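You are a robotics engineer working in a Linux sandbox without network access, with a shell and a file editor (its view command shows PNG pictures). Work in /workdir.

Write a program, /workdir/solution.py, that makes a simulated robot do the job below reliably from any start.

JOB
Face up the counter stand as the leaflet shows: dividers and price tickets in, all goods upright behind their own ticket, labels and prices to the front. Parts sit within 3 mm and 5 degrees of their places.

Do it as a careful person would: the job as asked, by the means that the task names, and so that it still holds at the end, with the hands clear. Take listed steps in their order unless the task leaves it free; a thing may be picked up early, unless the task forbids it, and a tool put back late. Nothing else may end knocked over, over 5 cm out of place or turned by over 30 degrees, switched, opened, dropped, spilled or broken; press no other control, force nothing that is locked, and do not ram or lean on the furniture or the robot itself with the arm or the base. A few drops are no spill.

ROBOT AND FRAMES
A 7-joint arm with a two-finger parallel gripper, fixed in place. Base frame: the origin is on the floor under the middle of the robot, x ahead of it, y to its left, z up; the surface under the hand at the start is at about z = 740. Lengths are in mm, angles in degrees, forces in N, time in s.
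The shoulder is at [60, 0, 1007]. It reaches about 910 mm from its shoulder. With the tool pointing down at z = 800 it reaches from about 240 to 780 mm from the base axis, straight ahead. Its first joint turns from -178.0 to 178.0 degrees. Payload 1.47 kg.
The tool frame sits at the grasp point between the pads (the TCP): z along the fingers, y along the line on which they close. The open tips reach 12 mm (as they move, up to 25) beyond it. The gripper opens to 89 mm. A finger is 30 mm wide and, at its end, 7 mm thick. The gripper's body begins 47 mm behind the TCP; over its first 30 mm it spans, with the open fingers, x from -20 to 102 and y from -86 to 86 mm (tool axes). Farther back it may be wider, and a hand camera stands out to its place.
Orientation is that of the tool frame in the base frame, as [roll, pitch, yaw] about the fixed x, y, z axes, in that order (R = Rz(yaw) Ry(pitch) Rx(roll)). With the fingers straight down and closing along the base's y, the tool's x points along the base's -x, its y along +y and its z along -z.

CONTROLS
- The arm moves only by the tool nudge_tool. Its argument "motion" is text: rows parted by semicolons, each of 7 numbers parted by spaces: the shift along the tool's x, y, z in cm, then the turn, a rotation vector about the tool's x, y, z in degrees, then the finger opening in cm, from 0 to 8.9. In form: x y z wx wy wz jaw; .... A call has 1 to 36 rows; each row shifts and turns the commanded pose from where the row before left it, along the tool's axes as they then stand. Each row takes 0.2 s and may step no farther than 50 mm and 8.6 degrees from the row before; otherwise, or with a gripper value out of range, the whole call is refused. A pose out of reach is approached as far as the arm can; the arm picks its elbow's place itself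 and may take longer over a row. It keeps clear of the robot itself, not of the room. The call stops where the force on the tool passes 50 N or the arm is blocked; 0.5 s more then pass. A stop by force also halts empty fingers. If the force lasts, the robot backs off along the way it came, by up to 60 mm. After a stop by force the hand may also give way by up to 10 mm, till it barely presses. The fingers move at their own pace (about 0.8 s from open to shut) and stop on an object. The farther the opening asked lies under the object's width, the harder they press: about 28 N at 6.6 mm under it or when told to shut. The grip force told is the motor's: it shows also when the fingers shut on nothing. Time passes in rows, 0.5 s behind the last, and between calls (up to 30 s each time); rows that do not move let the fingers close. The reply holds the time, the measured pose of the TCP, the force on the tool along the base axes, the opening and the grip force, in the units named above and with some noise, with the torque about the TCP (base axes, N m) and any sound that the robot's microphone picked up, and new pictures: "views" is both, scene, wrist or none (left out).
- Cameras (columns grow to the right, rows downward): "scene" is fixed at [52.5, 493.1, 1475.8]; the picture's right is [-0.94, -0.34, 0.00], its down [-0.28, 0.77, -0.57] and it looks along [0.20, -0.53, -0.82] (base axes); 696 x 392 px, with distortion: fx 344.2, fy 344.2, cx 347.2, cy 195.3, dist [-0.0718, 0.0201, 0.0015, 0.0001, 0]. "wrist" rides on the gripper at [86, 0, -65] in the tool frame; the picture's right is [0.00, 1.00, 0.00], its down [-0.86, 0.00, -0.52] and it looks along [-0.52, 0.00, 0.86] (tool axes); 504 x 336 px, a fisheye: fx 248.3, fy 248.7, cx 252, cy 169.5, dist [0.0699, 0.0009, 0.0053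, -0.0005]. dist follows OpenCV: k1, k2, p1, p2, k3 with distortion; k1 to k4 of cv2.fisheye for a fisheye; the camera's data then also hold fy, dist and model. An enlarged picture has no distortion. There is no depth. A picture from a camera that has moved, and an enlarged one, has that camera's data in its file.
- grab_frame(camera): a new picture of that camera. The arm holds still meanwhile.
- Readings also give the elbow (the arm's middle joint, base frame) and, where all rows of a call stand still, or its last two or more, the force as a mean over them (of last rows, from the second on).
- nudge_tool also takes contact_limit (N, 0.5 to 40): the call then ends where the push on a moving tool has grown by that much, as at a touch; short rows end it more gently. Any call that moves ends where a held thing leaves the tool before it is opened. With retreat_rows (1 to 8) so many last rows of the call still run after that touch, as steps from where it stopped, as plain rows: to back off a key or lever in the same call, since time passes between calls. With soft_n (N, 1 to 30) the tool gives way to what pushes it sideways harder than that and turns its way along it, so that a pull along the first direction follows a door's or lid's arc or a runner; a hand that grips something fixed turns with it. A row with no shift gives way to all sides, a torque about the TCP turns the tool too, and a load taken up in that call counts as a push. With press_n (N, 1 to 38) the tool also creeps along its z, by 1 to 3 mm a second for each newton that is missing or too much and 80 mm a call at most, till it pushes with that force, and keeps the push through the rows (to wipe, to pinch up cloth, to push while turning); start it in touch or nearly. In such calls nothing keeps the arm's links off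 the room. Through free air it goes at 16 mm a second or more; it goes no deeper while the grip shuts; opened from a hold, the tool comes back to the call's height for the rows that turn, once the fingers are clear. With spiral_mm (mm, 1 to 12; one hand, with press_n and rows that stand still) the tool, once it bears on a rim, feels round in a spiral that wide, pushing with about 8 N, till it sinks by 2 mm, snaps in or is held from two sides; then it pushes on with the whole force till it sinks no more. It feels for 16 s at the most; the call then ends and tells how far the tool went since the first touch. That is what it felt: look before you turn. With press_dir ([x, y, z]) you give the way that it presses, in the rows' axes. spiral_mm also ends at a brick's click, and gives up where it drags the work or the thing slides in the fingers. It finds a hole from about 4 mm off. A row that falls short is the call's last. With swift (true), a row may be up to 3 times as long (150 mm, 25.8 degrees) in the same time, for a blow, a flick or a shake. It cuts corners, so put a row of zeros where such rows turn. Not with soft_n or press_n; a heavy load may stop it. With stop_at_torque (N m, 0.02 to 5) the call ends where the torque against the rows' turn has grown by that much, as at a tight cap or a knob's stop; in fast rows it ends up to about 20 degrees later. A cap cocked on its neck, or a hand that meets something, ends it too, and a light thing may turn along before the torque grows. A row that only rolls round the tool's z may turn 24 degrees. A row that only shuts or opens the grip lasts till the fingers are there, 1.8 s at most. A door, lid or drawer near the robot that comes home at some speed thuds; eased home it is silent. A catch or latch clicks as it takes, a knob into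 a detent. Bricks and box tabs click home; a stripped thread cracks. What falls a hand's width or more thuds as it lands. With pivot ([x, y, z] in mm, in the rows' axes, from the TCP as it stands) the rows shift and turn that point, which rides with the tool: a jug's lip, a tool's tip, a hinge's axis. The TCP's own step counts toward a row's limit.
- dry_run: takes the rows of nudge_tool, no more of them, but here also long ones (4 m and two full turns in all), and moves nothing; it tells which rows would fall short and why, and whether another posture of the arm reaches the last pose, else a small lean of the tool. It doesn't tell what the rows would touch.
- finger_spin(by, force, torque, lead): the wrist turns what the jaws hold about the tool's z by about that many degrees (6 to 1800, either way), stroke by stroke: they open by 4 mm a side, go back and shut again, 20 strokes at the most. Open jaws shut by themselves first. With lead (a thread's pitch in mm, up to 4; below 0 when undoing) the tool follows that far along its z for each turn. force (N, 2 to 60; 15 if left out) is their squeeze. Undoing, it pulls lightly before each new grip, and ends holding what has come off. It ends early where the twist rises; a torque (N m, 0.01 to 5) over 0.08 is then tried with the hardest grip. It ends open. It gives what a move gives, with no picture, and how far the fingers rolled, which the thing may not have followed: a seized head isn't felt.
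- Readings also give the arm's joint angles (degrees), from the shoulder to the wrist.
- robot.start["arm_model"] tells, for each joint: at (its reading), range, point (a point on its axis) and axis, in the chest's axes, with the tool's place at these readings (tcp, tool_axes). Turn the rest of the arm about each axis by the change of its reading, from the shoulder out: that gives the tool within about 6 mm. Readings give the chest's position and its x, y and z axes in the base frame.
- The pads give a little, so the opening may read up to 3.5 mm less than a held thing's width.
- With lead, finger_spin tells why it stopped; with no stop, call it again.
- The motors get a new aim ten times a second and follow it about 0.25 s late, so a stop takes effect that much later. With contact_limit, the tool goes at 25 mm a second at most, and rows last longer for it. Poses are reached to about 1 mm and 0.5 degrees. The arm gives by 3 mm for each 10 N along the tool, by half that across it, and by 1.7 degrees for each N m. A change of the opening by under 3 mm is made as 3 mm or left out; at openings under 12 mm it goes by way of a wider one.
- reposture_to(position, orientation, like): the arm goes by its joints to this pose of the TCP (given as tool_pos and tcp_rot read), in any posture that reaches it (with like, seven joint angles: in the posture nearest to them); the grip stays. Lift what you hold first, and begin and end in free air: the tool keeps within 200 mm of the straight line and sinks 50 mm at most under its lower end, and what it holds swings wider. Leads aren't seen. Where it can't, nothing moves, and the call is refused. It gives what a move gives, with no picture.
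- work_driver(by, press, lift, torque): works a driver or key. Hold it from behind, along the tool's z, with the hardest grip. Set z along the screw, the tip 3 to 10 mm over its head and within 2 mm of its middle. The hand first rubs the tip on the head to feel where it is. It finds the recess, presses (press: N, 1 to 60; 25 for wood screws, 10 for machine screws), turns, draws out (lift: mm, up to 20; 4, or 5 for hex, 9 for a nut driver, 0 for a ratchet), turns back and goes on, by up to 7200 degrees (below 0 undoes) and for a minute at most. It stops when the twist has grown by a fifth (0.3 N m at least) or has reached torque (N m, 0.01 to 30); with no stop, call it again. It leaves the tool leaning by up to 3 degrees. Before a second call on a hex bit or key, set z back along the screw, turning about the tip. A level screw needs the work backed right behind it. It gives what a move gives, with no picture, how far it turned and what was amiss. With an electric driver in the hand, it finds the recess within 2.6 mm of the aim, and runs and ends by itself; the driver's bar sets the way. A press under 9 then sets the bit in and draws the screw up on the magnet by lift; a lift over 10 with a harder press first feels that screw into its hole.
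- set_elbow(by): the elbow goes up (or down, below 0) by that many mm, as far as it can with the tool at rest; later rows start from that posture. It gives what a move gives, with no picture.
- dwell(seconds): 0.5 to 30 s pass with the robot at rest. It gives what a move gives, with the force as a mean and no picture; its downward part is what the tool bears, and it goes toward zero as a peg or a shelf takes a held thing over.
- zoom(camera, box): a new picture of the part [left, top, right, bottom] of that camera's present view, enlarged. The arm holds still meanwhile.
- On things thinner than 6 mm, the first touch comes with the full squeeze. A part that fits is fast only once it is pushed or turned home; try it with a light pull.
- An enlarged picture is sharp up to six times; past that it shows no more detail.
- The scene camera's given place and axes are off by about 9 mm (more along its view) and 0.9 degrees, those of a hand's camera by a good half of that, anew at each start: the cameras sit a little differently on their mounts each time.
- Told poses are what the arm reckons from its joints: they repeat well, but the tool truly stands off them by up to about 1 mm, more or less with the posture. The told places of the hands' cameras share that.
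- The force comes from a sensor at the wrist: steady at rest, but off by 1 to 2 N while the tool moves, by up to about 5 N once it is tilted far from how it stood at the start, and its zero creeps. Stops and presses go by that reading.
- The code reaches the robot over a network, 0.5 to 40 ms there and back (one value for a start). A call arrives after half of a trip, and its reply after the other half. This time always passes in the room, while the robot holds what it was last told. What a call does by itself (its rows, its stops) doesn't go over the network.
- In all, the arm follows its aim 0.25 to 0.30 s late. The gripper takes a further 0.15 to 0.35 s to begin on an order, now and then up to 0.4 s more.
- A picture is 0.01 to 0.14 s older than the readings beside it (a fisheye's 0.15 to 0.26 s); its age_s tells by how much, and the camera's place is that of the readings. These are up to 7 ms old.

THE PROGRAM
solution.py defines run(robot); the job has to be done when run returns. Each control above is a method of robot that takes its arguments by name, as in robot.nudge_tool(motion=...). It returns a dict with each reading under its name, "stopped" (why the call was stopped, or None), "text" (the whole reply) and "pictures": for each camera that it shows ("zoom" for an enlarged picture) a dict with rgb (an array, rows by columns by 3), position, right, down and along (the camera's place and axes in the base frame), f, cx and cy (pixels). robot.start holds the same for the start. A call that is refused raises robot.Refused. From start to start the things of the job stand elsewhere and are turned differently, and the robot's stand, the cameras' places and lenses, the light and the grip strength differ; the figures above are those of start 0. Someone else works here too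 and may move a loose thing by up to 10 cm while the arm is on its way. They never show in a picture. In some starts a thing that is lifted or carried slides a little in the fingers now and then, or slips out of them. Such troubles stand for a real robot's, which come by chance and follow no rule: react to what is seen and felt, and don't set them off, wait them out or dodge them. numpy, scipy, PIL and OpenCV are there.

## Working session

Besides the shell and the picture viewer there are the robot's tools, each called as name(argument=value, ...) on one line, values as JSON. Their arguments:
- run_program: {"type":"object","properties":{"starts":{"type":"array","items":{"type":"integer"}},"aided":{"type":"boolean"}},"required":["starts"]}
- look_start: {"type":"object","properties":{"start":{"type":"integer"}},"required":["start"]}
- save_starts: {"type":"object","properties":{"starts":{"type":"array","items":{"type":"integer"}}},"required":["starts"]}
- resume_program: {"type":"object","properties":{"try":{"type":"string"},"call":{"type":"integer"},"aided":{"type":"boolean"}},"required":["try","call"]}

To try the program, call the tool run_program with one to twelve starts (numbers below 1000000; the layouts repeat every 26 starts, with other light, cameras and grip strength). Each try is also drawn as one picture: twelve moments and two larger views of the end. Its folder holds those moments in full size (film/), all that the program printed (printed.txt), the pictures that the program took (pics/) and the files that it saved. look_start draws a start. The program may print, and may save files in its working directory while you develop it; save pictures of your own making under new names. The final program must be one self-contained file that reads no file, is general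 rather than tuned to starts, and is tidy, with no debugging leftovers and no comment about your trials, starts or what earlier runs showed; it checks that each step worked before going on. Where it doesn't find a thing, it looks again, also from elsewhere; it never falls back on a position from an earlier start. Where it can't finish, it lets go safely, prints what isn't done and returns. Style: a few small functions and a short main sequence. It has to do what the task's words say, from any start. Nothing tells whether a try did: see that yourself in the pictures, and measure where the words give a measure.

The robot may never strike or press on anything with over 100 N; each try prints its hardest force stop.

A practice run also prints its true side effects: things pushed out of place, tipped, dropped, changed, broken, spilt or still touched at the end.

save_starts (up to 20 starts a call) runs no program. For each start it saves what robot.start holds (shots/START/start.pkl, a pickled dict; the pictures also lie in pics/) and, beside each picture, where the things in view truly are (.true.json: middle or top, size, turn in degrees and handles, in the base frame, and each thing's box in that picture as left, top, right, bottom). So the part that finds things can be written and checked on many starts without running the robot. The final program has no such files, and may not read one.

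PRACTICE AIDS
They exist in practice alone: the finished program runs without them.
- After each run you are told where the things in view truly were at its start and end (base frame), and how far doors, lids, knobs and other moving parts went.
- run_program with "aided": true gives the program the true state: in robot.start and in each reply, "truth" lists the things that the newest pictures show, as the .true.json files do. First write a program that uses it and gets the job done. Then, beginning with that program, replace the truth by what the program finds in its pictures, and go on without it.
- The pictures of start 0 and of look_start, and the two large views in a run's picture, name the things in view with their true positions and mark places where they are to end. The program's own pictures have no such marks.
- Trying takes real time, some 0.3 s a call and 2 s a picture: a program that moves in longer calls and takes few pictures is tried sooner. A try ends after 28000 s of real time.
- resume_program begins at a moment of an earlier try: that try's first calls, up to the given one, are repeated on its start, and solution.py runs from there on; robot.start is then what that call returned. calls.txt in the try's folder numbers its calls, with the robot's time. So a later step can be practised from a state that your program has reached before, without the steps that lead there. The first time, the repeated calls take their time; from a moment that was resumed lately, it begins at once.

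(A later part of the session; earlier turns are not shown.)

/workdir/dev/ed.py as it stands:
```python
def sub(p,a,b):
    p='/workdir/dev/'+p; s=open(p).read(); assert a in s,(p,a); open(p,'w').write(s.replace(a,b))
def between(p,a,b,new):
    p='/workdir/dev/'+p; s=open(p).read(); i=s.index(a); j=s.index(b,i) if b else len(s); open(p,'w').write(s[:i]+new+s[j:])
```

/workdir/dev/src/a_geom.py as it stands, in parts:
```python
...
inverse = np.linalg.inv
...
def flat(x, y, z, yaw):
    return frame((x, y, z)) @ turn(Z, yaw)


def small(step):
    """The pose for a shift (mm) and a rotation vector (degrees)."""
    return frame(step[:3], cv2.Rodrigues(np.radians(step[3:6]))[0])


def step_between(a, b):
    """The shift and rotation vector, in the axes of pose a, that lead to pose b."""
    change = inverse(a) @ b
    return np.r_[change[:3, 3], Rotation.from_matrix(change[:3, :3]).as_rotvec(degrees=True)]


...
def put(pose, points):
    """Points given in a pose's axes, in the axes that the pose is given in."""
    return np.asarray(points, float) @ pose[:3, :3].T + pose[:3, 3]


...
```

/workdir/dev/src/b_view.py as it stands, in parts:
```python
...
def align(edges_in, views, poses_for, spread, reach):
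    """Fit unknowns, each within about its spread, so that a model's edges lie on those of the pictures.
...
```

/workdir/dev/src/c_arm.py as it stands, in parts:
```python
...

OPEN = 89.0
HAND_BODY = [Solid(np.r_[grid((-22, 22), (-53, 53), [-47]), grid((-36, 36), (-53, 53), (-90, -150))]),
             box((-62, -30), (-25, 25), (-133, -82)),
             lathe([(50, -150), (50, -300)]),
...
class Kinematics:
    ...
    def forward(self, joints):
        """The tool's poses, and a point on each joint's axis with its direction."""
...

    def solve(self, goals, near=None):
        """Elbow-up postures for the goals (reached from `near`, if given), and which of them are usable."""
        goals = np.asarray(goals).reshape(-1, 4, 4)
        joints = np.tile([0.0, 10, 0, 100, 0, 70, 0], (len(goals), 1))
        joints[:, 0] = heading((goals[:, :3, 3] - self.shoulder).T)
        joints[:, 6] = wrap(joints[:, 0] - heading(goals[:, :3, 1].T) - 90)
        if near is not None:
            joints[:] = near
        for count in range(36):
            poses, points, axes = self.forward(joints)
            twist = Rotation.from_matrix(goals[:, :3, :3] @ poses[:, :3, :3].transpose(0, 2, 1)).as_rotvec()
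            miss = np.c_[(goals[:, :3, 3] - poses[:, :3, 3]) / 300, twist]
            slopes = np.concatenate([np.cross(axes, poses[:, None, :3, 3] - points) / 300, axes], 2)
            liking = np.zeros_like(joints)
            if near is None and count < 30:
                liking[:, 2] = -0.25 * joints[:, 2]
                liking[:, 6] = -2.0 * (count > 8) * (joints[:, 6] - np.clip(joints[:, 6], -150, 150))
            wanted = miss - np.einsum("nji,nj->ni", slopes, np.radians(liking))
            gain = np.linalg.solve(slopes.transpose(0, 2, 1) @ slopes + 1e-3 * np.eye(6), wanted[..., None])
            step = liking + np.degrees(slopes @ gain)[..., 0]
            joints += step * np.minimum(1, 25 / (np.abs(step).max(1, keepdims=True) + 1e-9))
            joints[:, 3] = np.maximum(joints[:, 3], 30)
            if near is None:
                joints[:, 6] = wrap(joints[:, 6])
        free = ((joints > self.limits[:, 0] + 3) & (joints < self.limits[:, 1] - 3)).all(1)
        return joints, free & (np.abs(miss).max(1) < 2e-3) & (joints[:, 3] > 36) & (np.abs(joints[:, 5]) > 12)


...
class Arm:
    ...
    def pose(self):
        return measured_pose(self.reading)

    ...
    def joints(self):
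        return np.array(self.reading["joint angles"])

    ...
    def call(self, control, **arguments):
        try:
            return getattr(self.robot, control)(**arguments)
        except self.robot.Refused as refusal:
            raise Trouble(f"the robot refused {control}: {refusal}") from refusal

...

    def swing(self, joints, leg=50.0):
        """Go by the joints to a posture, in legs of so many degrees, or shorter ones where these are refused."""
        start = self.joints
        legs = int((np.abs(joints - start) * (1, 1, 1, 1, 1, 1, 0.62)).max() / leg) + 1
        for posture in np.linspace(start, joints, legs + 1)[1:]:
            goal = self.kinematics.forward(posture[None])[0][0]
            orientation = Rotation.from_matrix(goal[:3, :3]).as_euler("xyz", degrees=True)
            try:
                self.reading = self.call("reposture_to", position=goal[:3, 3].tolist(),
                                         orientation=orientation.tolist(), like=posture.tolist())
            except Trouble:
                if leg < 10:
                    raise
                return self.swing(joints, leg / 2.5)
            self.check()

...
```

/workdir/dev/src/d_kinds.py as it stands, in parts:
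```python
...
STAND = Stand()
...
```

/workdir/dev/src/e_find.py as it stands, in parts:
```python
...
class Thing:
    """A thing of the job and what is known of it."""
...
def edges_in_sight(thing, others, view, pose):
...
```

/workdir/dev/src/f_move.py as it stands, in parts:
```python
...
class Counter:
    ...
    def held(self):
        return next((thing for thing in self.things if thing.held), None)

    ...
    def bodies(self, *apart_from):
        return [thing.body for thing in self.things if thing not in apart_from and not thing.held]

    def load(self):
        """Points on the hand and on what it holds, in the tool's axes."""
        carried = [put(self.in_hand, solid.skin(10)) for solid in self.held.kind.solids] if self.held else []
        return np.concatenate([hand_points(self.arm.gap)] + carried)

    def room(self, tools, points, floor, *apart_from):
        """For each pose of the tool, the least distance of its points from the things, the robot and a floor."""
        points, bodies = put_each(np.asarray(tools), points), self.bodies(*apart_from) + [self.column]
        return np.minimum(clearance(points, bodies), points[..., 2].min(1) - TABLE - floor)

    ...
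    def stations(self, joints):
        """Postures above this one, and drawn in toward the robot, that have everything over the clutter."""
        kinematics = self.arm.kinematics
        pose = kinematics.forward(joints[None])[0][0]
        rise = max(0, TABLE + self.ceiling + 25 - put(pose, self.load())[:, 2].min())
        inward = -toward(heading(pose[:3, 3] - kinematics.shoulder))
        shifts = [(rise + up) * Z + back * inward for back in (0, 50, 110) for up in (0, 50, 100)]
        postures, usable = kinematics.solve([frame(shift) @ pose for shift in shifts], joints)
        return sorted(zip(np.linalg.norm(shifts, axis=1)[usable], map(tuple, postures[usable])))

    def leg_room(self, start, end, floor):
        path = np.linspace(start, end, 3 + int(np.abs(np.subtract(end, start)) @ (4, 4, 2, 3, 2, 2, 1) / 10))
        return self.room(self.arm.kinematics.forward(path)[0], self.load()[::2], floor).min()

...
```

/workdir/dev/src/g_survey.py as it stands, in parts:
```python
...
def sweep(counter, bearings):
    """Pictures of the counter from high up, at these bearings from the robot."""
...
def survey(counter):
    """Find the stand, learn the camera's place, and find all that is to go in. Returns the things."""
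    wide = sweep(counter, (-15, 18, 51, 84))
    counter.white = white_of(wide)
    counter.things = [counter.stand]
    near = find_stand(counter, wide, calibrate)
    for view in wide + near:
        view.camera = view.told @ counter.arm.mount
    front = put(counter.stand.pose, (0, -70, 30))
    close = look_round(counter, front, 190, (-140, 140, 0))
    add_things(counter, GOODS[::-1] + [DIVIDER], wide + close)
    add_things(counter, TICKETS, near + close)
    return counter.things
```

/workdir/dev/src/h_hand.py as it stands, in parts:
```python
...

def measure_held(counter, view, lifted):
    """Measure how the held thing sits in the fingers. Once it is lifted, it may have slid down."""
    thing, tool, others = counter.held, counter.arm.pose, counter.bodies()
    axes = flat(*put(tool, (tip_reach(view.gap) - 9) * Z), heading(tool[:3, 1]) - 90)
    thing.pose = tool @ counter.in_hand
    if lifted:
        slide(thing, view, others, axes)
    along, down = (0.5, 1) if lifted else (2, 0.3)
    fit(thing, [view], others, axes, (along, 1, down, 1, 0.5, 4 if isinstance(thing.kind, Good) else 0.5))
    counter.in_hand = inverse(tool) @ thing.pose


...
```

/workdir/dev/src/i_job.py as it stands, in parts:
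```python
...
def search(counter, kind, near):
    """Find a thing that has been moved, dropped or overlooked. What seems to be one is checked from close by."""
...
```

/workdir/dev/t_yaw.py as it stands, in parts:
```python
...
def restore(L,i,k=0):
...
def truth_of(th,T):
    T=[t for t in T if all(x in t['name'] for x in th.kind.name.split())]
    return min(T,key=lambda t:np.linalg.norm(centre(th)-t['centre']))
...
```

```bash
cd /workdir/dev; python - <<'E'
from ed import *
sub('src/c_arm.py','''OPEN = 89.0
''','''OPEN = 89.0
MAST = (-100, 180)  # The robot's own camera mast stands behind its shoulder.
''')
sub('src/c_arm.py','''    def solve(self, goals, near=None):''','''    def elbow_room(self, joints):
        """How far the elbow keeps from the mast."""
        return np.linalg.norm(self.forward(joints)[1][:, 2:4, :2] - MAST, axis=2).min(1) - 90

    def solve(self, goals, near=None):''')
sub('src/c_arm.py','''        free = ((joints > self.limits[:, 0] + 3) & (joints < self.limits[:, 1] - 3)).all(1)
        return joints, free & (np.abs(miss).max(1) < 2e-3) & (joints[:, 3] > 36) & (np.abs(joints[:, 5]) > 12)''','''        free = ((joints > self.limits[:, 0] + 3) & (joints < self.limits[:, 1] - 3)).all(1)
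        steady = (joints[:, 3] > 36) & (np.abs(joints[:, 5]) > 12)
        return joints, free & steady & (np.abs(miss).max(1) < 2e-3) & (self.elbow_room(joints) > 15)''')
sub('src/c_arm.py','''    def swing(self, joints''','''    def raise_elbow(self):
        with contextlib.suppress(Trouble):
            self.reading = self.call("set_elbow", by=300)

    def swing(self, joints''')
sub('src/f_move.py','''        return self.room(self.arm.kinematics.forward(path)[0], self.load()[::2], floor).min()''','''        kinematics = self.arm.kinematics
        return min(*self.room(kinematics.forward(path)[0], self.load()[::2], floor), *kinematics.elbow_room(path))''')
sub('src/g_survey.py','''    wide = sweep(counter, (-15''','''    counter.arm.raise_elbow()
    wide = sweep(counter, (-15''')
E
export OMP_NUM_THREADS=1 OPENBLAS_NUM_THREADS=1; grep -n -E "p(13[89]|14[0-9]|15[0-9]|160) " ../runs/036_start86/log.txt | cut -c1-220; python vw.py 36 86 143 144 145 151 152 159
```

```text
255:  1000 #644  p138    held 0.69 gap 45.7 slid [-1.3 -0.3  1.1 -0.4 -0.1 -1.2] err [-0.2 -0.3 -0.6] yaw -1.1 tilt 0.4/0
256:  1003 #646  p138    lower 0.0 off [-0.3 -0.2 -0.6] [ 0.1 -0.2  0.2] F [ 0.5 -0.4 -3.8] 
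257:  1003 #647  p139    held 0.71 gap 45.7 slid [-1.3 -0.2  1.3 -0.6  0.  -1.3] err [-0.3 -0.5 -0.3] yaw -1.0 tilt 0.2/0
258:  1007 #649  p139    lower 3.0 off [-2.6 -0.2 -1.6] [-0.2 -0.1  0.1] F [ 0.5 -0.1 -3.7] stopped in row 6: the force on the tool changed by as much a
259:  1018 #657  p140    measure vinegar bottle True 0.80  err [-2.3  0.4  1.6] yaw -1.0 tilt 0.0/0
260:  1018 #657  p140    measure vinegar bottle True 0.83 faced err [-1.8  0.2  0.9] yaw 0.6 tilt 0.0/0
261:  1018 #657  p140  PLAN front vinegar bottle direct lean 0 side 60 tipz 120
262:  1030 #664  p141    measure vinegar bottle True 0.90 0.77 faced err [-0.3 -0.5 -0.7] yaw -0.1 tilt 0.0/0
263:  1035 #666  p141    lower 0.0 off [ 0.7 -0.1  0.4] [-0.1  0.  -0.1] F [ 0.4  0.1 -0.9] 
264:  1037 #668  p142    held 0.87 gap 29.5 slid [-0.2 -0.3 -0.4  0.  -0.1  0.7] err [-0.4 -0.  -0.6] yaw -0.7 tilt 0.1/0
265:  1040 #671  p143    held 0.93 gap 29.5 slid [ 0.  -0.4 -0.6  0.  -0.1  0.8] err [-0.1 -0.4 -0.7] yaw -0.8 tilt 0.2/0
266:  1051 #676  p144    held 0.91 gap 29.5 slid [ 0.3 -0.4 -0.6  0.4 -0.3  2. ] err [-1.1  0.7 -0.2] yaw -1.6 tilt 0.6/0
267:  1051 #676  p144    stand 0.96 err [-0.8 -0.2  0.2] yaw 0.5 tilt 0.1/0
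268:  1058 #678  p144    lower 0.0 off [ 1.   0.1 -0.3] [-0.1  0.1 -0.1] F [ 0.6  0.2 -3.6] 
269:  1058 #679  p145    held 0.77 gap 29.5 slid [ 0.3 -0.6 -1.   0.2 -0.5  2. ] err [-1.4  0.6  0.4] yaw -1.4 tilt 0.3/1
270:  1058 #679  p145    stand 0.97 err [ 1.5 -0.3  0.2] yaw 0.4 tilt 0.1/0
271:  1062 #681  p145    lower 0.0 off [ 0.2 -0.2 -3.2] [0.2 0.1 0.3] F [ 0.6 -0.3  2.2] 
272:  1076 #691  p146    stand 0.80 err [-0.  -0.9  0.2] yaw 0.6 tilt 0.1/0
273:  1076 #692  p147    measure vinegar bottle True 0.68  err [-0.8 -0.8 -0.4] yaw -0.4 tilt 0.1/0
274:  1076 #692  p147    measure vinegar bottle True 0.80 faced err [-0.7 -0.1 -0.4] yaw 0.7 tilt 0.1/0
275:  1076 #692  p147  SITS front vinegar bottle False [ 2.2 -0.3  0.   0.  -0.   1.1]
276:  1076 #692  p147  PLAN front vinegar bottle direct lean 0 side 60 tipz 120
277:  1090 #700  p148    measure vinegar bottle True 0.63 0.62 faced err [-0.9  0.2 -0.5] yaw 2.1 tilt 0.1/0
278:  1095 #702  p148    lower 0.0 off [-0.2  0.   0.3] [ 0.   0.  -0.1] F [ 0.7  0.1 -0.5] 
279:  1098 #704  p149    held 0.77 gap 29.5 slid [ 0.7 -0.6 -0.4  0.1 -0.2 -0.4] err [-0.4  0.6 -0.3] yaw 2.6 tilt 0.2/0
280:  1102 #707  p150    held 0.86 gap 29.5 slid [ 1.2 -0.6 -0.4 -0.1 -0.4  3.1] err [-1.2  0.7 -0. ] yaw -0.9 tilt 0.5/0
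281:  1104 #709  p151    held 0.88 gap 29.5 slid [ 1.4 -0.7 -0.5  0.1 -0.5  3.6] err [-1.1  0.1 -0.3] yaw -1.9 tilt 0.6/0
282:  1104 #709  p151    stand 0.96 err [-0.2 -0.1  0.2] yaw 0.6 tilt 0.1/0
283:  1111 #711  p151    lower 0.0 off [0.5 1.1 0.1] [ 0.1 -0.2  0.1] F [ 0.7 -0.2 -3.7] 
284:  1111 #712  p152    held 0.74 gap 29.5 slid [ 1.3 -0.8 -1.   0.1 -0.6  3.2] err [-1.4  0.5  0.1] yaw -1.1 tilt 0.4/0
285:  1111 #712  p152    stand 0.88 err [ 1.4 -0.3  0.2] yaw 0.5 tilt 0.1/0
286:  1115 #714  p152    lower 0.0 off [ 0.3 -0.2 -3.5] [-0.1 -0.   0. ] F [ 0.4 -0.7  2.1] 
287:  1129 #724  p153    stand 0.78 err [-0.1 -1.   0.2] yaw 0.5 tilt 0.1/0
288:  1129 #725  p154    measure vinegar bottle True 0.77  err [-0.4 -1.9 -0.4] yaw -1.5 tilt 0.1/0
289:  1129 #725  p154    measure vinegar bottle True 0.79 faced err [-0.2 -1.2 -0.4] yaw -0.1 tilt 0.1/0
290:  1129 #725  p154  SITS front vinegar bottle False [ 1.9 -1.2  0.   0.  -0.   1.5]
291:  1129 #725  p154  PLAN front vinegar bottle direct lean 0 side 60 tipz 120
292:  1143 #733  p155    measure vinegar bottle True 0.65 0.57 faced err [-0.2 -1.  -0.5] yaw 0.5 tilt 0.1/0
293:  1148 #735  p155    lower 0.0 off [ 0.1  0.6 -0.7] [ 0.1 -0.2 -0. ] F [ 0.9 -0.3 -0.7] 
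294:  1150 #737  p156    held 0.74 gap 29.5 slid [ 0.6 -0.7  0.7  0.1 -0.1  1.1] err [-0.5 -0.2 -0.4] yaw -0.6 tilt 0.3/0
295:  1154 #740  p157    held 0.91 gap 29.5 slid [ 0.9 -0.8  0.  -0.  -0.3  1.8] err [-0.9  0.1 -0.1] yaw -1.3 tilt 0.5/0
296:  1156 #742  p158    held 0.90 gap 29.5 slid [ 1.1 -0.7  0.5  0.1 -0.4  2.3] err [-0.8  0.3  0.2] yaw -1.9 tilt 0.2/0
297:  1156 #742  p158    stand 0.96 err [-0.4 -0.1  0.2] yaw 0.5 tilt 0.1/0
298:  1164 #744  p158    lower 0.0 off [ 0.8 -0.3  0.4] [ 0.3  0.  -0.1] F [ 0.5 -0.4 -3.5] 
299:  1164 #745  p159    held 0.77 gap 29.5 slid [ 1.  -0.7  0.2  0.1 -0.5  2.1] err [-0.7  0.9  0.4] yaw -1.2 tilt 0.3/1
300:  1164 #745  p159    stand 0.96 err [ 1.4 -0.4  0.2] yaw 0.4 tilt 0.1/0
301:  1167 #747  p159    lower 0.0 off [ 0.6 -0.3 -3.1] [-0.  -0.   0.2] F [ 0.2 -0.9  2.2] 
302:  1181 #757  p160    stand 0.83 err [-0.1 -0.7  0.2] yaw 0.6 tilt 0.1/0
```

View /workdir/dev/a.png

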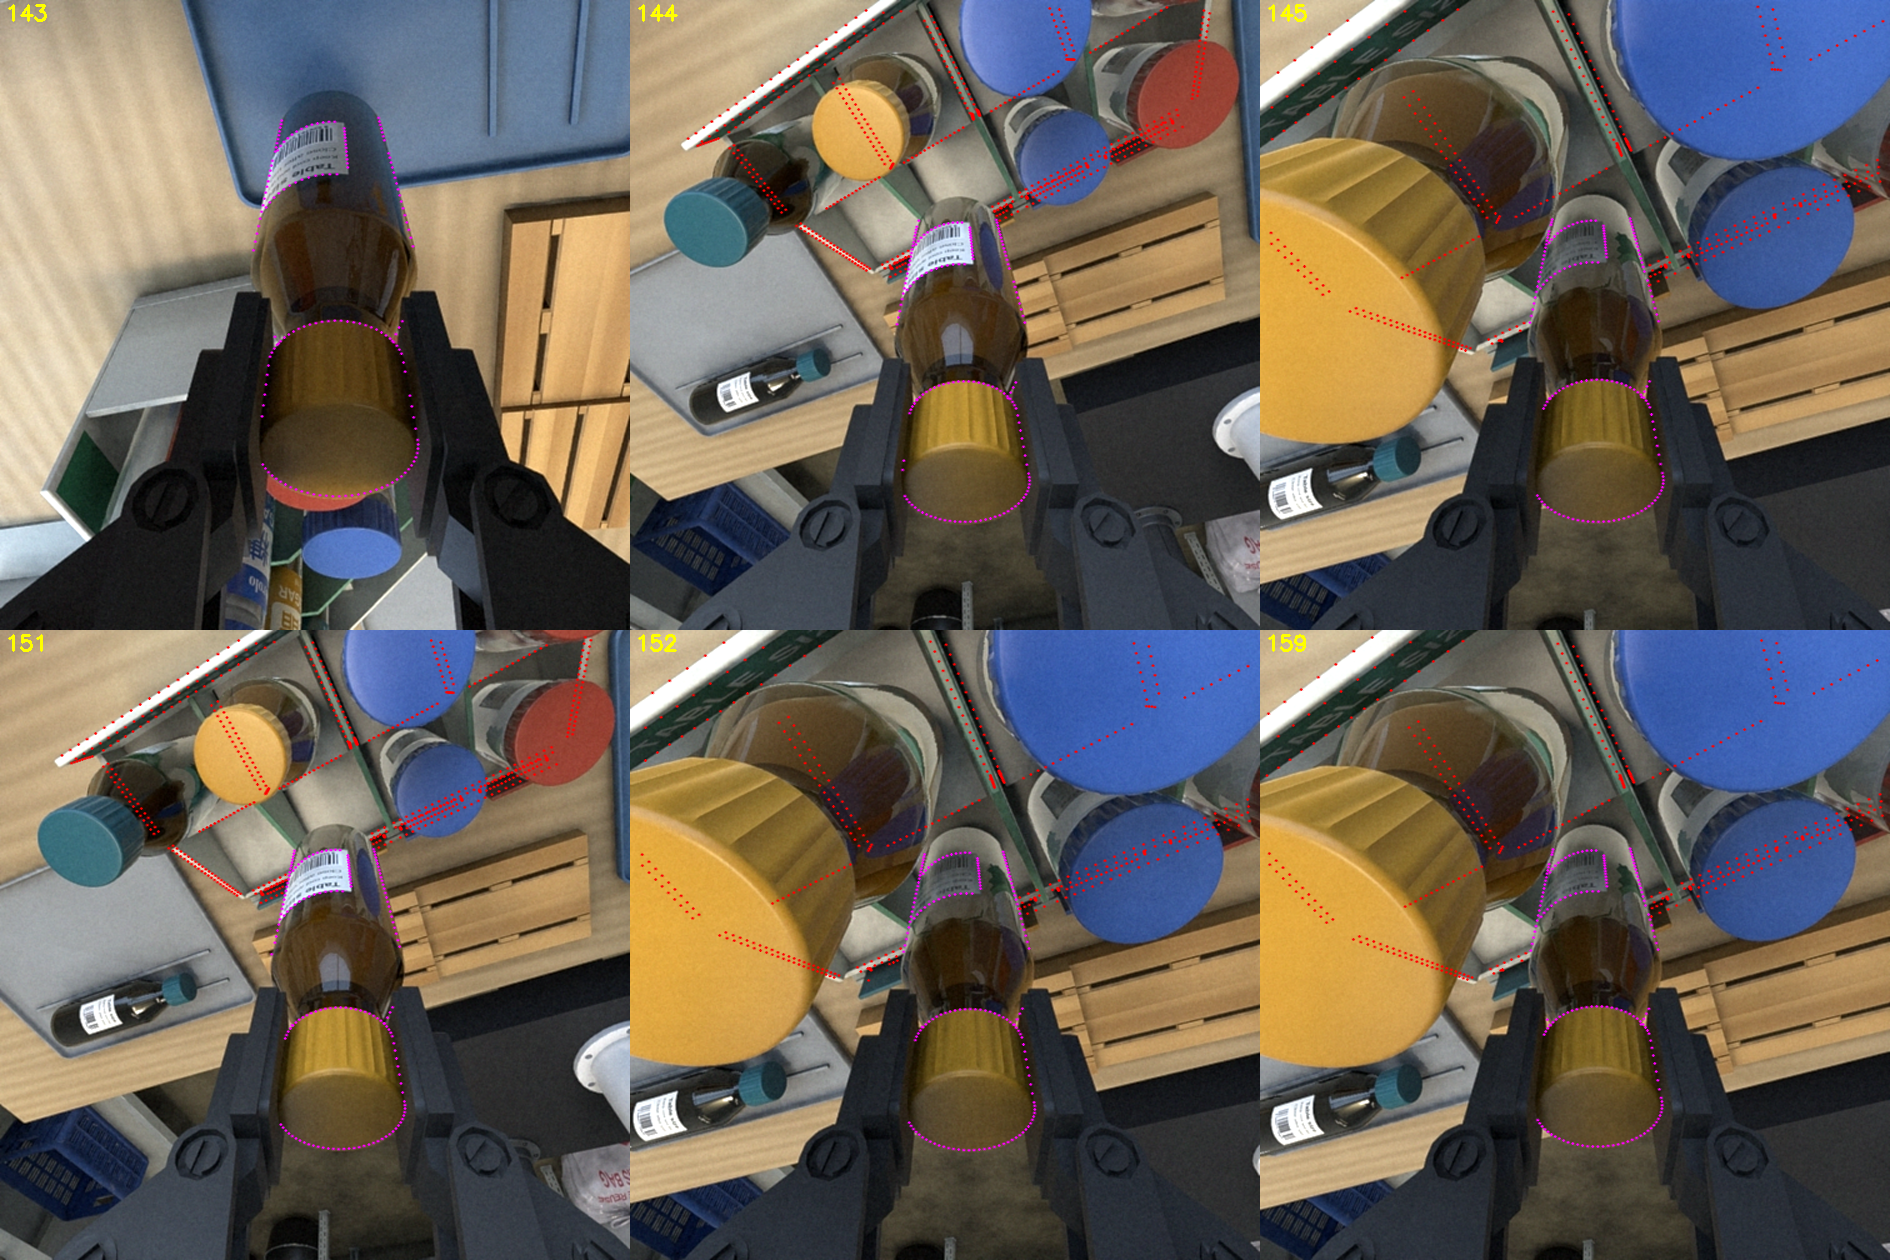

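```bash
cd /workdir/dev; cat > t_rel.py <<'E'
# relative error (held - stand) in the hover view and the low view of each placement
import glob,re,sys,numpy as np
np.set_printoptions(precision=1,suppress=True,linewidth=200)
rows=[]
for f in sorted(glob.glob('/workdir/runs/0[3-9]*/log.txt')):
    if int(f.split('/')[-2][:3])<int(sys.argv[1]): continue
    name=None; pairs=[]; held=None
    for l in open(f):
        m=re.search(r'PLAN (.*) (direct|stage) lean (\d+) side (-?\d+)',l)
        if m: name=m.group(1); info=m.group(3,4); pairs=[]
        m=re.search(r'p(\d+)\s+(held|stand) ([\d.]+).* err \[(.*?)\] yaw (\S+)',l)
        if m:
            e=np.array(m.group(4).split(),float)
            if m.group(2)=='held': held=(m.group(1),e,float(m.group(5)))
            elif held and held[0]==m.group(1) and name and ('jar' in name or 'bottle' in name):
                pairs.append((held[1],e,float(m.group(3)),m.group(1),held[2]-float(m.group(5))))
                if len(pairs)==2: rows.append((f.split('/')[-2],name,info,pairs)); pairs=[]
R=np.array([[p[0][0]-p[0][1],p[1][0]-p[1][1],p[1][0]-p[0][1],p[1][0]-(p[0][1]+p[1][1])/2] for *_,p in rows])[...,:2]
n=np.linalg.norm(R,axis=2)
for k,t in enumerate(('hover','low','held low/stand hover','mean stand')):
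    print(t,'mean',R[:,k].mean(0),'sd',R[:,k].std(0).round(2),'rms %.2f'%np.sqrt((n[:,k]**2).mean()),'pcts',np.percentile(n[:,k],(50,90,97,100)))
for row,r,m in zip(rows,R,n):
    if m.max()>1.8: print(row[0],row[1],row[2],row[3][0][3],'sup',row[3][0][2],row[3][1][2],*r)
print(len(rows))
E
python t_rel.py 32
```

```text
hover mean [0.  0.1] sd [0.6 0.7] rms 0.94 pcts [0.8 1.4 1.8 2.4]
low mean [-0.3  0.1] sd [1.  0.7] rms 1.24 pcts [0.9 1.8 2.8 3.7]
held low/stand hover mean [-0.   0.1] sd [0.6 0.8] rms 1.01 pcts [0.8 1.4 1.8 3.1]
mean stand mean [-0.2  0.1] sd [0.7 0.7] rms 1.01 pcts [0.9 1.5 1.8 2.1]
032_start52 back soy sauce bottle ('0', '-15') 110 sup 0.54 1.0 [ 0.6 -1.3] [-0.  -1.6] [ 0.1 -2. ] [ 0.1 -1.8]
032_start52 front sugar jar ('0', '105') 118 sup 0.96 0.96 [0.1 0.1] [-2.3 -0.5] [-0.1 -0.5] [-1.2 -0.5]
032_start52 front sugar jar ('0', '105') 125 sup 0.97 0.85 [-0.2  0.3] [-3.7  0.2] [0.2 0.2] [-1.8  0.2]
032_start52 front soy sauce bottle ('0', '120') 166 sup 0.97 0.77 [ 1.  -1.7] [ 0.4 -0.5] [ 0.3 -0.9] [ 0.3 -0.7]
032_start55 front soy sauce bottle ('0', '-120') 145 sup 0.88 0.74 [-0.3 -1. ] [ 0.  -0.9] [ 0.1 -2.1] [ 0.  -1.5]
032_start61 front vinegar bottle ('0', '60') 265 sup 0.76 0.75 [0. 1.] [-2.1  0.9] [-0.2  0.7] [-1.2  0.8]
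032_start61 front vinegar bottle ('0', '60') 339 sup 0.83 0.74 [0.1 1.1] [-1.9  0.7] [0.2 0.8] [-0.8  0.8]
032_start61 front vinegar bottle ('0', '60') 512 sup 0.61 0.99 [0.3 0.3] [-1.7  0.6] [0.  0.6] [-0.8  0.6]
032_start61 front vinegar bottle ('0', '45') 519 sup 0.67 0.65 [0.7 0. ] [-2.8  0.5] [0.3 0.5] [-1.2  0.5]
032_start61 front vinegar bottle ('0', '60') 533 sup 0.59 0.93 [-0.1  1.7] [-1.2  0.9] [0.6 1.7] [-0.3  1.3]
036_start69 back soy sauce bottle ('11', '-120') 102 sup 0.68 0.69 [-0.7 -1.8] [-0.1 -1.7] [ 0.1 -1.8] [ 0.  -1.8]
036_start69 front salt jar ('11', '135') 133 sup 0.48 0.94 [ 0.4 -0.2] [1.8 0.7] [-0.1  0.4] [0.8 0.6]
036_start86 front vinegar bottle ('0', '60') 144 sup 0.96 0.97 [-0.3  0.9] [-2.9  0.9] [-0.6  0.8] [-1.8  0.8]
036_start86 front vinegar bottle ('0', '60') 151 sup 0.96 0.88 [-0.9  0.2] [-2.8  0.8] [-1.2  0.6] [-2.   0.7]
036_start86 front vinegar bottle ('0', '60') 158 sup 0.96 0.96 [-0.4  0.4] [-2.1  1.3] [-0.3  1. ] [-1.2  1.1]
036_start87 front soy sauce bottle ('11', '30') 164 sup 0.65 0.69 [-2.3  0.8] [-0.5  0.5] [-2.5  1.9] [-1.5  1.2]
100
```

```bash
cd /workdir/dev; cat t_yaw.py | head -40; cat t_st.py; ls ../runs | tail -22
```

```text
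from t_held import *
def restore(L,i,k=0):
    s=L[i]['calls'][k]; M=L[0]['mount']
    class C(Counter):
        def __init__(s): pass
    c=C(); c.things=[]; c.in_hand=s['in_hand']; c.spots=[]
    class A: pass
    c.arm=A(); c.arm.pose=s['tool']
    V=lambda n:View(L[n],M,round(L[n]['gap']))
    for name,pose,faced,held,pl,vs_ in s['things']:
        t=Thing(KN[name],pose.copy()); t.faced,t.held,t.place=faced,held,PLACES[pl] if pl is not None else None; t.vn=vs_; c.things.append(t)
    c.stand=c.things[0]
    args=[c.things[a[1]] if isinstance(a,tuple) and a[0]=='thing' else V(a[1]) if isinstance(a,tuple) and a[0]=='view' else a for a in s['args']]
    return c,s['name'],args,s['kw']
def truth_of(th,T):
    T=[t for t in T if all(x in t['name'] for x in th.kind.name.split())]
    return min(T,key=lambda t:np.linalg.norm(centre(th)-t['centre']))
def unwrap(th,v):
    a,z=np.meshgrid(np.arange(-180,180,0.5)-90,np.arange(100,10,-0.25)); P=(th.kind.radius*toward(a)+z[...,None]*Z)
    W=put(th.pose,P); ok=(unit(v.eye-W)*(toward(a)@th.pose[:3,:3].T)).sum(-1)>0.1
    im=sample(v.rgb,v.pixels(W))*ok[...,None]
    return np.clip(im[...,::-1]*235/np.percentile(v.rgb,99),0,255).astype(np.uint8)
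if __name__=='__main__':
    L=load(24,30); ims=[]; lab=[]
    for i in range(len(L)):
        if 'calls' in L[i] and L[i]['calls'][0]['name']=='measure':
            c,name,args,kw=restore(L,i); th=args[0]
            if isinstance(th.kind,Good) and th.place and len(ims)<9:
                t=truth_of(th,L[i]['truth']); f=[x for x in L[i]['fits'] if x[0]==th.kind.name][-1][1]
                th.pose=flat(*f[:3,3],t['yaw']); ims.append(unwrap(th,args[1])); lab.append(i)
    mont(ims,3,'/workdir/dev/a.png',0.85,lab)
from t_yaw import *
def collect(runs):
    D=[]
    for run,start in runs:
        L=load(run,start)
        for i in range(min(len(L),200)):
            for k,s in enumerate(L[i].get('calls',[])):
                if s['name']=='measure_stand':
                    c,name,args,kw=restore(L,i,k); t=truth_of(c.stand,L[i]['truth'])
                    if np.linalg.norm(centre(c.stand)-t['centre'])<4 and abs(wrap(heading(c.stand.pose[:3,0])-t['yaw']))<3: D.append((f'{start}/{i}',c,args[0],t))
    return D
def test(D,show=0.55):
    rng=np.random.default_rng(0); R=[]
    for lab,c,view,t in D:
        others=c.bodies(c.stand)+([c.held.body] if c.held else []); p=c.stand.pose
        seen=Thing(STAND,p@flat(*rng.uniform(-2,2,2),0,rng.uniform(-.5,.5))); s=fit(seen,[view],others,seen.pose,(5,5,.01,.01,.01,1.7))
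        e=np.linalg.norm((centre(seen)-t['centre'])[:2]); eye=put(inverse(p),view.eye)
        seen=Thing(STAND,p@flat(*(rng.uniform(15,80)*toward(rng.uniform(0,360)))[:2],0,rng.uniform(-5,5))); f=fit(seen,[view],others,seen.pose,(5,5,.01,.01,.01,1.7))
        R.append((eye[1],s,e,f))
        if s<show or e>2: print(lab,eye.round(),f'{s:.2f} {e:.1f}',c.held and c.held.kind.name)
    R=np.array(R)
    for a,b in ((-999,-60),(-60,20),(20,76),(76,999)):
        r=R[(R[:,0]>a)&(R[:,0]<=b)]; print(a,b,len(r),'support',np.percentile(r[:,1],(0,10,50)).round(2).tolist(),'err',np.percentile(r[:,2],(50,90,100)).round(2).tolist(),'false',np.percentile(r[:,3],(50,90,100)).round(2).tolist())
if __name__=='__main__': test(collect([(32,52),(32,53),(32,55),(32,60),(32,61),(32,62),(30,32)]))
029_start27
029_start30
030_start30
030_start31
030_start32
030_start33
031_start104
031_start105
031_start107
031_start112
032_start52
032_start53
032_start55
032_start60
032_start61
032_start62
034_start60
035_start2
036_start69
036_start73
036_start86
036_start87
```

```bash
cd /workdir/dev; export OMP_NUM_THREADS=1 OPENBLAS_NUM_THREADS=1; cat > t_joint.py <<'E'
from t_yaw import *
def joint(pose,items,spread):
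    th=Thing(STAND,pose); O={id(v):o for v,o in items}
    step,s=align(lambda v,p:edges_in_sight(th,O[id(v)],v,p),[v for v,_ in items],lambda st:[pose@small(st)]*len(items),spread,0)
    return pose@small(step)
rows=[]
for run,start in [(32,52),(32,53),(32,55),(32,60),(32,61),(32,62),(36,69),(36,86),(36,87)]:
    L=load(run,start); prev=None
    for i in range(min(len(L),300)):
        C=L[i].get('calls',[])
        if [c['name'] for c in C]!=['measure_held','measure_stand']: prev=None; continue
        c,name,args,kw=restore(L,i,1)
        if not isinstance(c.held.kind,Good): continue
        item=(args[0],c.bodies(c.stand)+[c.held.body]); F=[f for f in L[i]['fits'] if f[0]=='stand']
        if not F: prev=None; continue
        cur=dict(item=item,stand=F[-1][1],before=c.stand.pose,in_hand=c.in_hand,tool=c.arm.pose,i=i)
        if prev and prev['tool'][2,3]-cur['tool'][2,3]>15:
            th=c.held; t=truth_of(th,L[i]['truth']); ts=truth_of(c.stand,L[i]['truth']); S=flat(*ts['centre'][:2],740,ts['yaw'])
            J=joint(prev['stand'],[prev['item'],item],(3,3,.01,.01,.01,1))
            J2=joint(prev['stand'],[prev['item'],item],(3,3,2,.01,.01,1))
            C0=(lambda P:(P.min(0)+P.max(0))/2)(np.concatenate([s.hull.points for s in th.kind.solids]))
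            true=put(inverse(S),t['centre'])
            H=[put(cur['tool']@h,C0) for h in (prev['in_hand'],cur['in_hand'])]; H.append((H[0]+H[1])/2)
            rows.append((run*1000+start,i,[[(put(inverse(P),h)-true)[:2] for P in (prev['before'],prev['stand'],cur['stand'],J,J2,prev['stand']@small(step_between(prev['stand'],cur['stand'])/3))] for h in H]))
            prev=None
        else: prev=cur
    del L
pickle.dump(rows,open('/tmp/joint.pkl','wb'))
R=np.array([r[2] for r in rows]); n=np.linalg.norm(R,axis=3)
for a,h in enumerate(('held hover','held low','held mean')):
    for b,s in enumerate(('before','hover','low','joint','jointz','third')):
        print(h,s,R[:,a,b].mean(0),R[:,a,b].std(0),'rms %.2f'%np.sqrt((n[:,a,b]**2).mean()),np.percentile(n[:,a,b],(50,90,97,100)))
print(len(R))
E
python t_joint.py
```

```text
held hover before [-0.3  0.4] [0.8 0.9] rms 1.27 [1.1 1.9 2.5 2.7]
held hover hover [-0.1 -0. ] [0.7 0.8] rms 1.06 [0.8 1.7 1.9 2.7]
held hover low [-0.3 -0. ] [1.  0.8] rms 1.33 [0.9 1.8 3.1 4.2]
held hover joint [-0.1 -0. ] [0.6 0.8] rms 0.99 [0.7 1.5 1.8 2.1]
held hover jointz [-0.1  0. ] [0.7 0.8] rms 1.04 [0.8 1.6 2.  2.1]
held hover third [-0.2 -0. ] [0.7 0.8] rms 1.07 [0.8 1.7 2.  2.2]
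held low before [-0.3  0.4] [0.7 1. ] rms 1.31 [1.1 2.2 2.5 2.7]
held low hover [-0.1 -0. ] [0.6 0.9] rms 1.08 [0.9 1.7 2.1 2.9]
held low low [-0.3 -0. ] [1.  0.8] rms 1.28 [0.9 1.8 3.  3.8]
held low joint [-0.1 -0. ] [0.6 0.8] rms 0.98 [0.8 1.4 1.9 2.1]
held low jointz [-0.2  0. ] [0.6 0.8] rms 1.04 [0.9 1.6 1.9 2.2]
held low third [-0.2 -0. ] [0.7 0.8] rms 1.07 [0.8 1.7 2.1 2.2]
held mean before [-0.3  0.4] [0.7 0.9] rms 1.28 [1.  1.9 2.5 2.7]
held mean hover [-0.1 -0. ] [0.7 0.8] rms 1.05 [0.9 1.6 2.  2.7]
held mean low [-0.3 -0. ] [1.  0.8] rms 1.29 [0.9 1.8 3.  4. ]
held mean joint [-0.1 -0. ] [0.6 0.8] rms 0.97 [0.8 1.4 1.7 2.1]
held mean jointz [-0.2  0. ] [0.6 0.8] rms 1.02 [0.8 1.6 1.9 2. ]
held mean third [-0.2 -0. ] [0.7 0.8] rms 1.05 [0.8 1.7 2.  2.2]
81
```

```bash
cd /workdir/dev; export OMP_NUM_THREADS=1 OPENBLAS_NUM_THREADS=1; grep -n -E "p(12[3-9]|13[0-7]) " ../runs/036_start69/log.txt | cut -c1-180; cat t_sv.py; python t_sv.py "[(36,69,125),(36,69,126),(36,69,133),(36,69,134),(32,52,110),(36,87,164)]"
```

```text
221:   966 #592  p123    held 0.76 gap 50.0 slid [ 0.7 -0.2 -0.1 -0.3  0.   0.1] err [ 0.3 -0.1 -0.6] yaw 0.2 tilt 0.4/0
222:   969 #595  p124    held 0.77 gap 50.0 slid [ 0.7 -0.   0.  -0.1  0.2  0.6] err [-0.2  0.6 -0.1] yaw -0.3 tilt 0.4/0
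223:   982 #601  p125    held 0.69 gap 50.0 slid [ 0.7 -1.1 -0.3 -0.3  0.1 -0.6] err [-0.7 -0.4 -0.5] yaw 0.9 tilt 0.4/0
224:   982 #601  p125    stand 0.54 err [-2.8 -0.5  0.3] yaw 0.0 tilt 0.1/0
225:   989 #603  p125    lower 0.0 off [ 0.2  0.1 -0.2] [ 0.1  0.  -0.2] F [ 0.1 -0.1 -0.5] 
226:   989 #604  p126    held 0.69 gap 50.0 slid [ 0.9 -1.4 -0.1 -1.2  0.1  1.4] err [-0.2 -0.1 -0.2] yaw -1.9 tilt 0.3/1
227:   989 #604  p126  !! measure_stand the stand is not where it was 0.37
228:   989 #604  p126  !! leave the stand is not where it was 0.37
229:   992 #606  p127    held 0.75 gap 50.0 slid [ 0.8 -1.5 -0.4 -0.6  0.2 -0.1] err [-1.6 -0.4 -0.5] yaw -0.3 tilt 0.5/1
230:  1008 #613  p127    lower 0.0 off [ 0.  -0.4 -3. ] [-0.5  0.1 -0.1] F [-1.3 -1.   4.9] 
231:  1013 #616  p127  PUT_BACK None
232:  1025 #623  p128    stand 0.81 err [-0.3 -0.6  0.3] yaw -0.1 tilt 0.1/0
233:  1025 #623  p128  SEARCH_STAND None
234:  1032 #628  p129    measure salt jar True 0.81 0.76 0.80  err [ 0.7 -0.1 -1. ] yaw 0.3 tilt 0.0/0
235:  1032 #628  p129    measure salt jar True 0.81 0.81 0.80 faced err [ 0.6 -0.3 -0.8] yaw -0.1 tilt 0.0/0
236:  1032 #628  p129  PLAN front salt jar direct lean 11 side 135 tipz 72
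237:  1046 #635  p130    measure salt jar True 0.81 0.91 0.91 0.74 0.72 0.73 faced err [ 0.4 -0.4 -0.5] yaw 0.2 tilt 0.0/0
238:  1051 #637  p130    lower 0.0 off [ 0.3 -0.2 -0.5] [-0.   0.1  0.2] F [-0.2 -0.1  0.3] 
239:  1053 #639  p131    held 0.76 gap 50.0 slid [ 0.2 -0.2  0.9 -0.6  0.5  1.1] err [-0.2  0.3 -0.5] yaw -1.0 tilt 0.4/0
240:  1056 #642  p132    held 0.78 gap 50.0 slid [ 0.4 -0.3  0.7 -0.4  0.6  1. ] err [-0.2  0.1 -0.3] yaw -0.7 tilt 0.4/0
241:  1070 #649  p133    held 0.74 gap 50.0 slid [ 0.4 -1.2  0.9 -0.6  0.5 -0.4] err [-0.7 -0.6 -1. ] yaw 1.3 tilt 0.5/1
242:  1070 #649  p133    stand 0.48 err [-1.1 -0.4  0.3] yaw -0.0 tilt 0.1/0
243:  1077 #651  p133    lower 0.0 off [-0.2  0.2 -0.3] [-0.1  0.3  0.2] F [ 0.3  0.  -0.5] 
244:  1077 #652  p134    held 0.68 gap 50.0 slid [ 0.6 -1.6  0.9 -1.4  0.5  1.3] err [-1.2  0.  -0.9] yaw -1.1 tilt 0.5/1
245:  1077 #652  p134    stand 0.94 err [-3.  -0.7  0.3] yaw 0.1 tilt 0.1/0
246:  1081 #654  p134    lower 0.0 off [ 0.3  0.6 -2.6] [ 0.   0.1 -0.4] F [-0.5 -0.2  3.7] 
247:  1096 #664  p135    stand 0.91 err [-0.6 -0.3  0.3] yaw 0.0 tilt 0.1/0
248:  1096 #665  p136    measure salt jar True 0.86 0.73 0.74  err [-0.  -0.5 -0.2] yaw -2.0 tilt 0.1/0
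249:  1096 #665  p136    measure salt jar True 0.86 0.87 0.86 faced err [ 0.1 -0.7 -0.2] yaw -0.2 tilt 0.1/0
250:  1096 #665  p136  SITS front salt jar True [-1.9 -0.3  0.   0.  -0.   1.7]
251:  1105 #671  p137    measure vinegar bottle True 0.73  err [-1.6  1.   2.1] yaw -139.0 tilt 90.0/90
252:  1105 #671  p137    measure vinegar bottle True 0.65 faced err [-1.3  0.6  1.8] yaw 0.3 tilt 90.0/90
253:  1105 #671  p137  PLAN front vinegar bottle stage lean 50 side 30 tipz 63
from t_yaw import *
ims=[]; lab=[]; cache={}
for run,start,i in eval(sys.argv[1]):
    L=cache.get((run,start)) or cache.setdefault((run,start),load(run,start))
    k=[s['name'] for s in L[i]['calls']].index('measure_stand'); c,name,(view,*rest),kw=restore(L,i,k); th=c.stand
    others=c.bodies(c.stand)+([c.held.body] if c.held else []); sup=fit(th,[view],others,th.pose,(3,3,.01,.01,.01,1))
    E=edges_in_sight(th,others,view,th.pose); off,s,sh=probe(view,E,th.pose,np.array([th.pose]),0.8); miss,w=peaks(off,s); ok=(w>.25)&(abs(miss)<off[:,-1]*.5)
    im=draw(view,put(th.pose,E[ok,:3]),(0,255,0),k=3); draw(view,put(th.pose,E[~ok,:3]),(0,0,255),im,k=3)
    uv=view.pixels(th.corners(0)).clip(0,view.size)*3; m=((uv.min(0)+uv.max(0))/2); h=np.ptp(uv,axis=0).max()/2
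    im=cv2.warpAffine(im,np.array([[1,0,h-m[0]],[0,1,h*.8-m[1]]])*(330/h),(660,528),flags=cv2.INTER_CUBIC); ims.append(im); lab.append(f'{start}/{i} {sup:.2f}')
mont(ims,min(len(ims),3),'a.png',1,lab)
```

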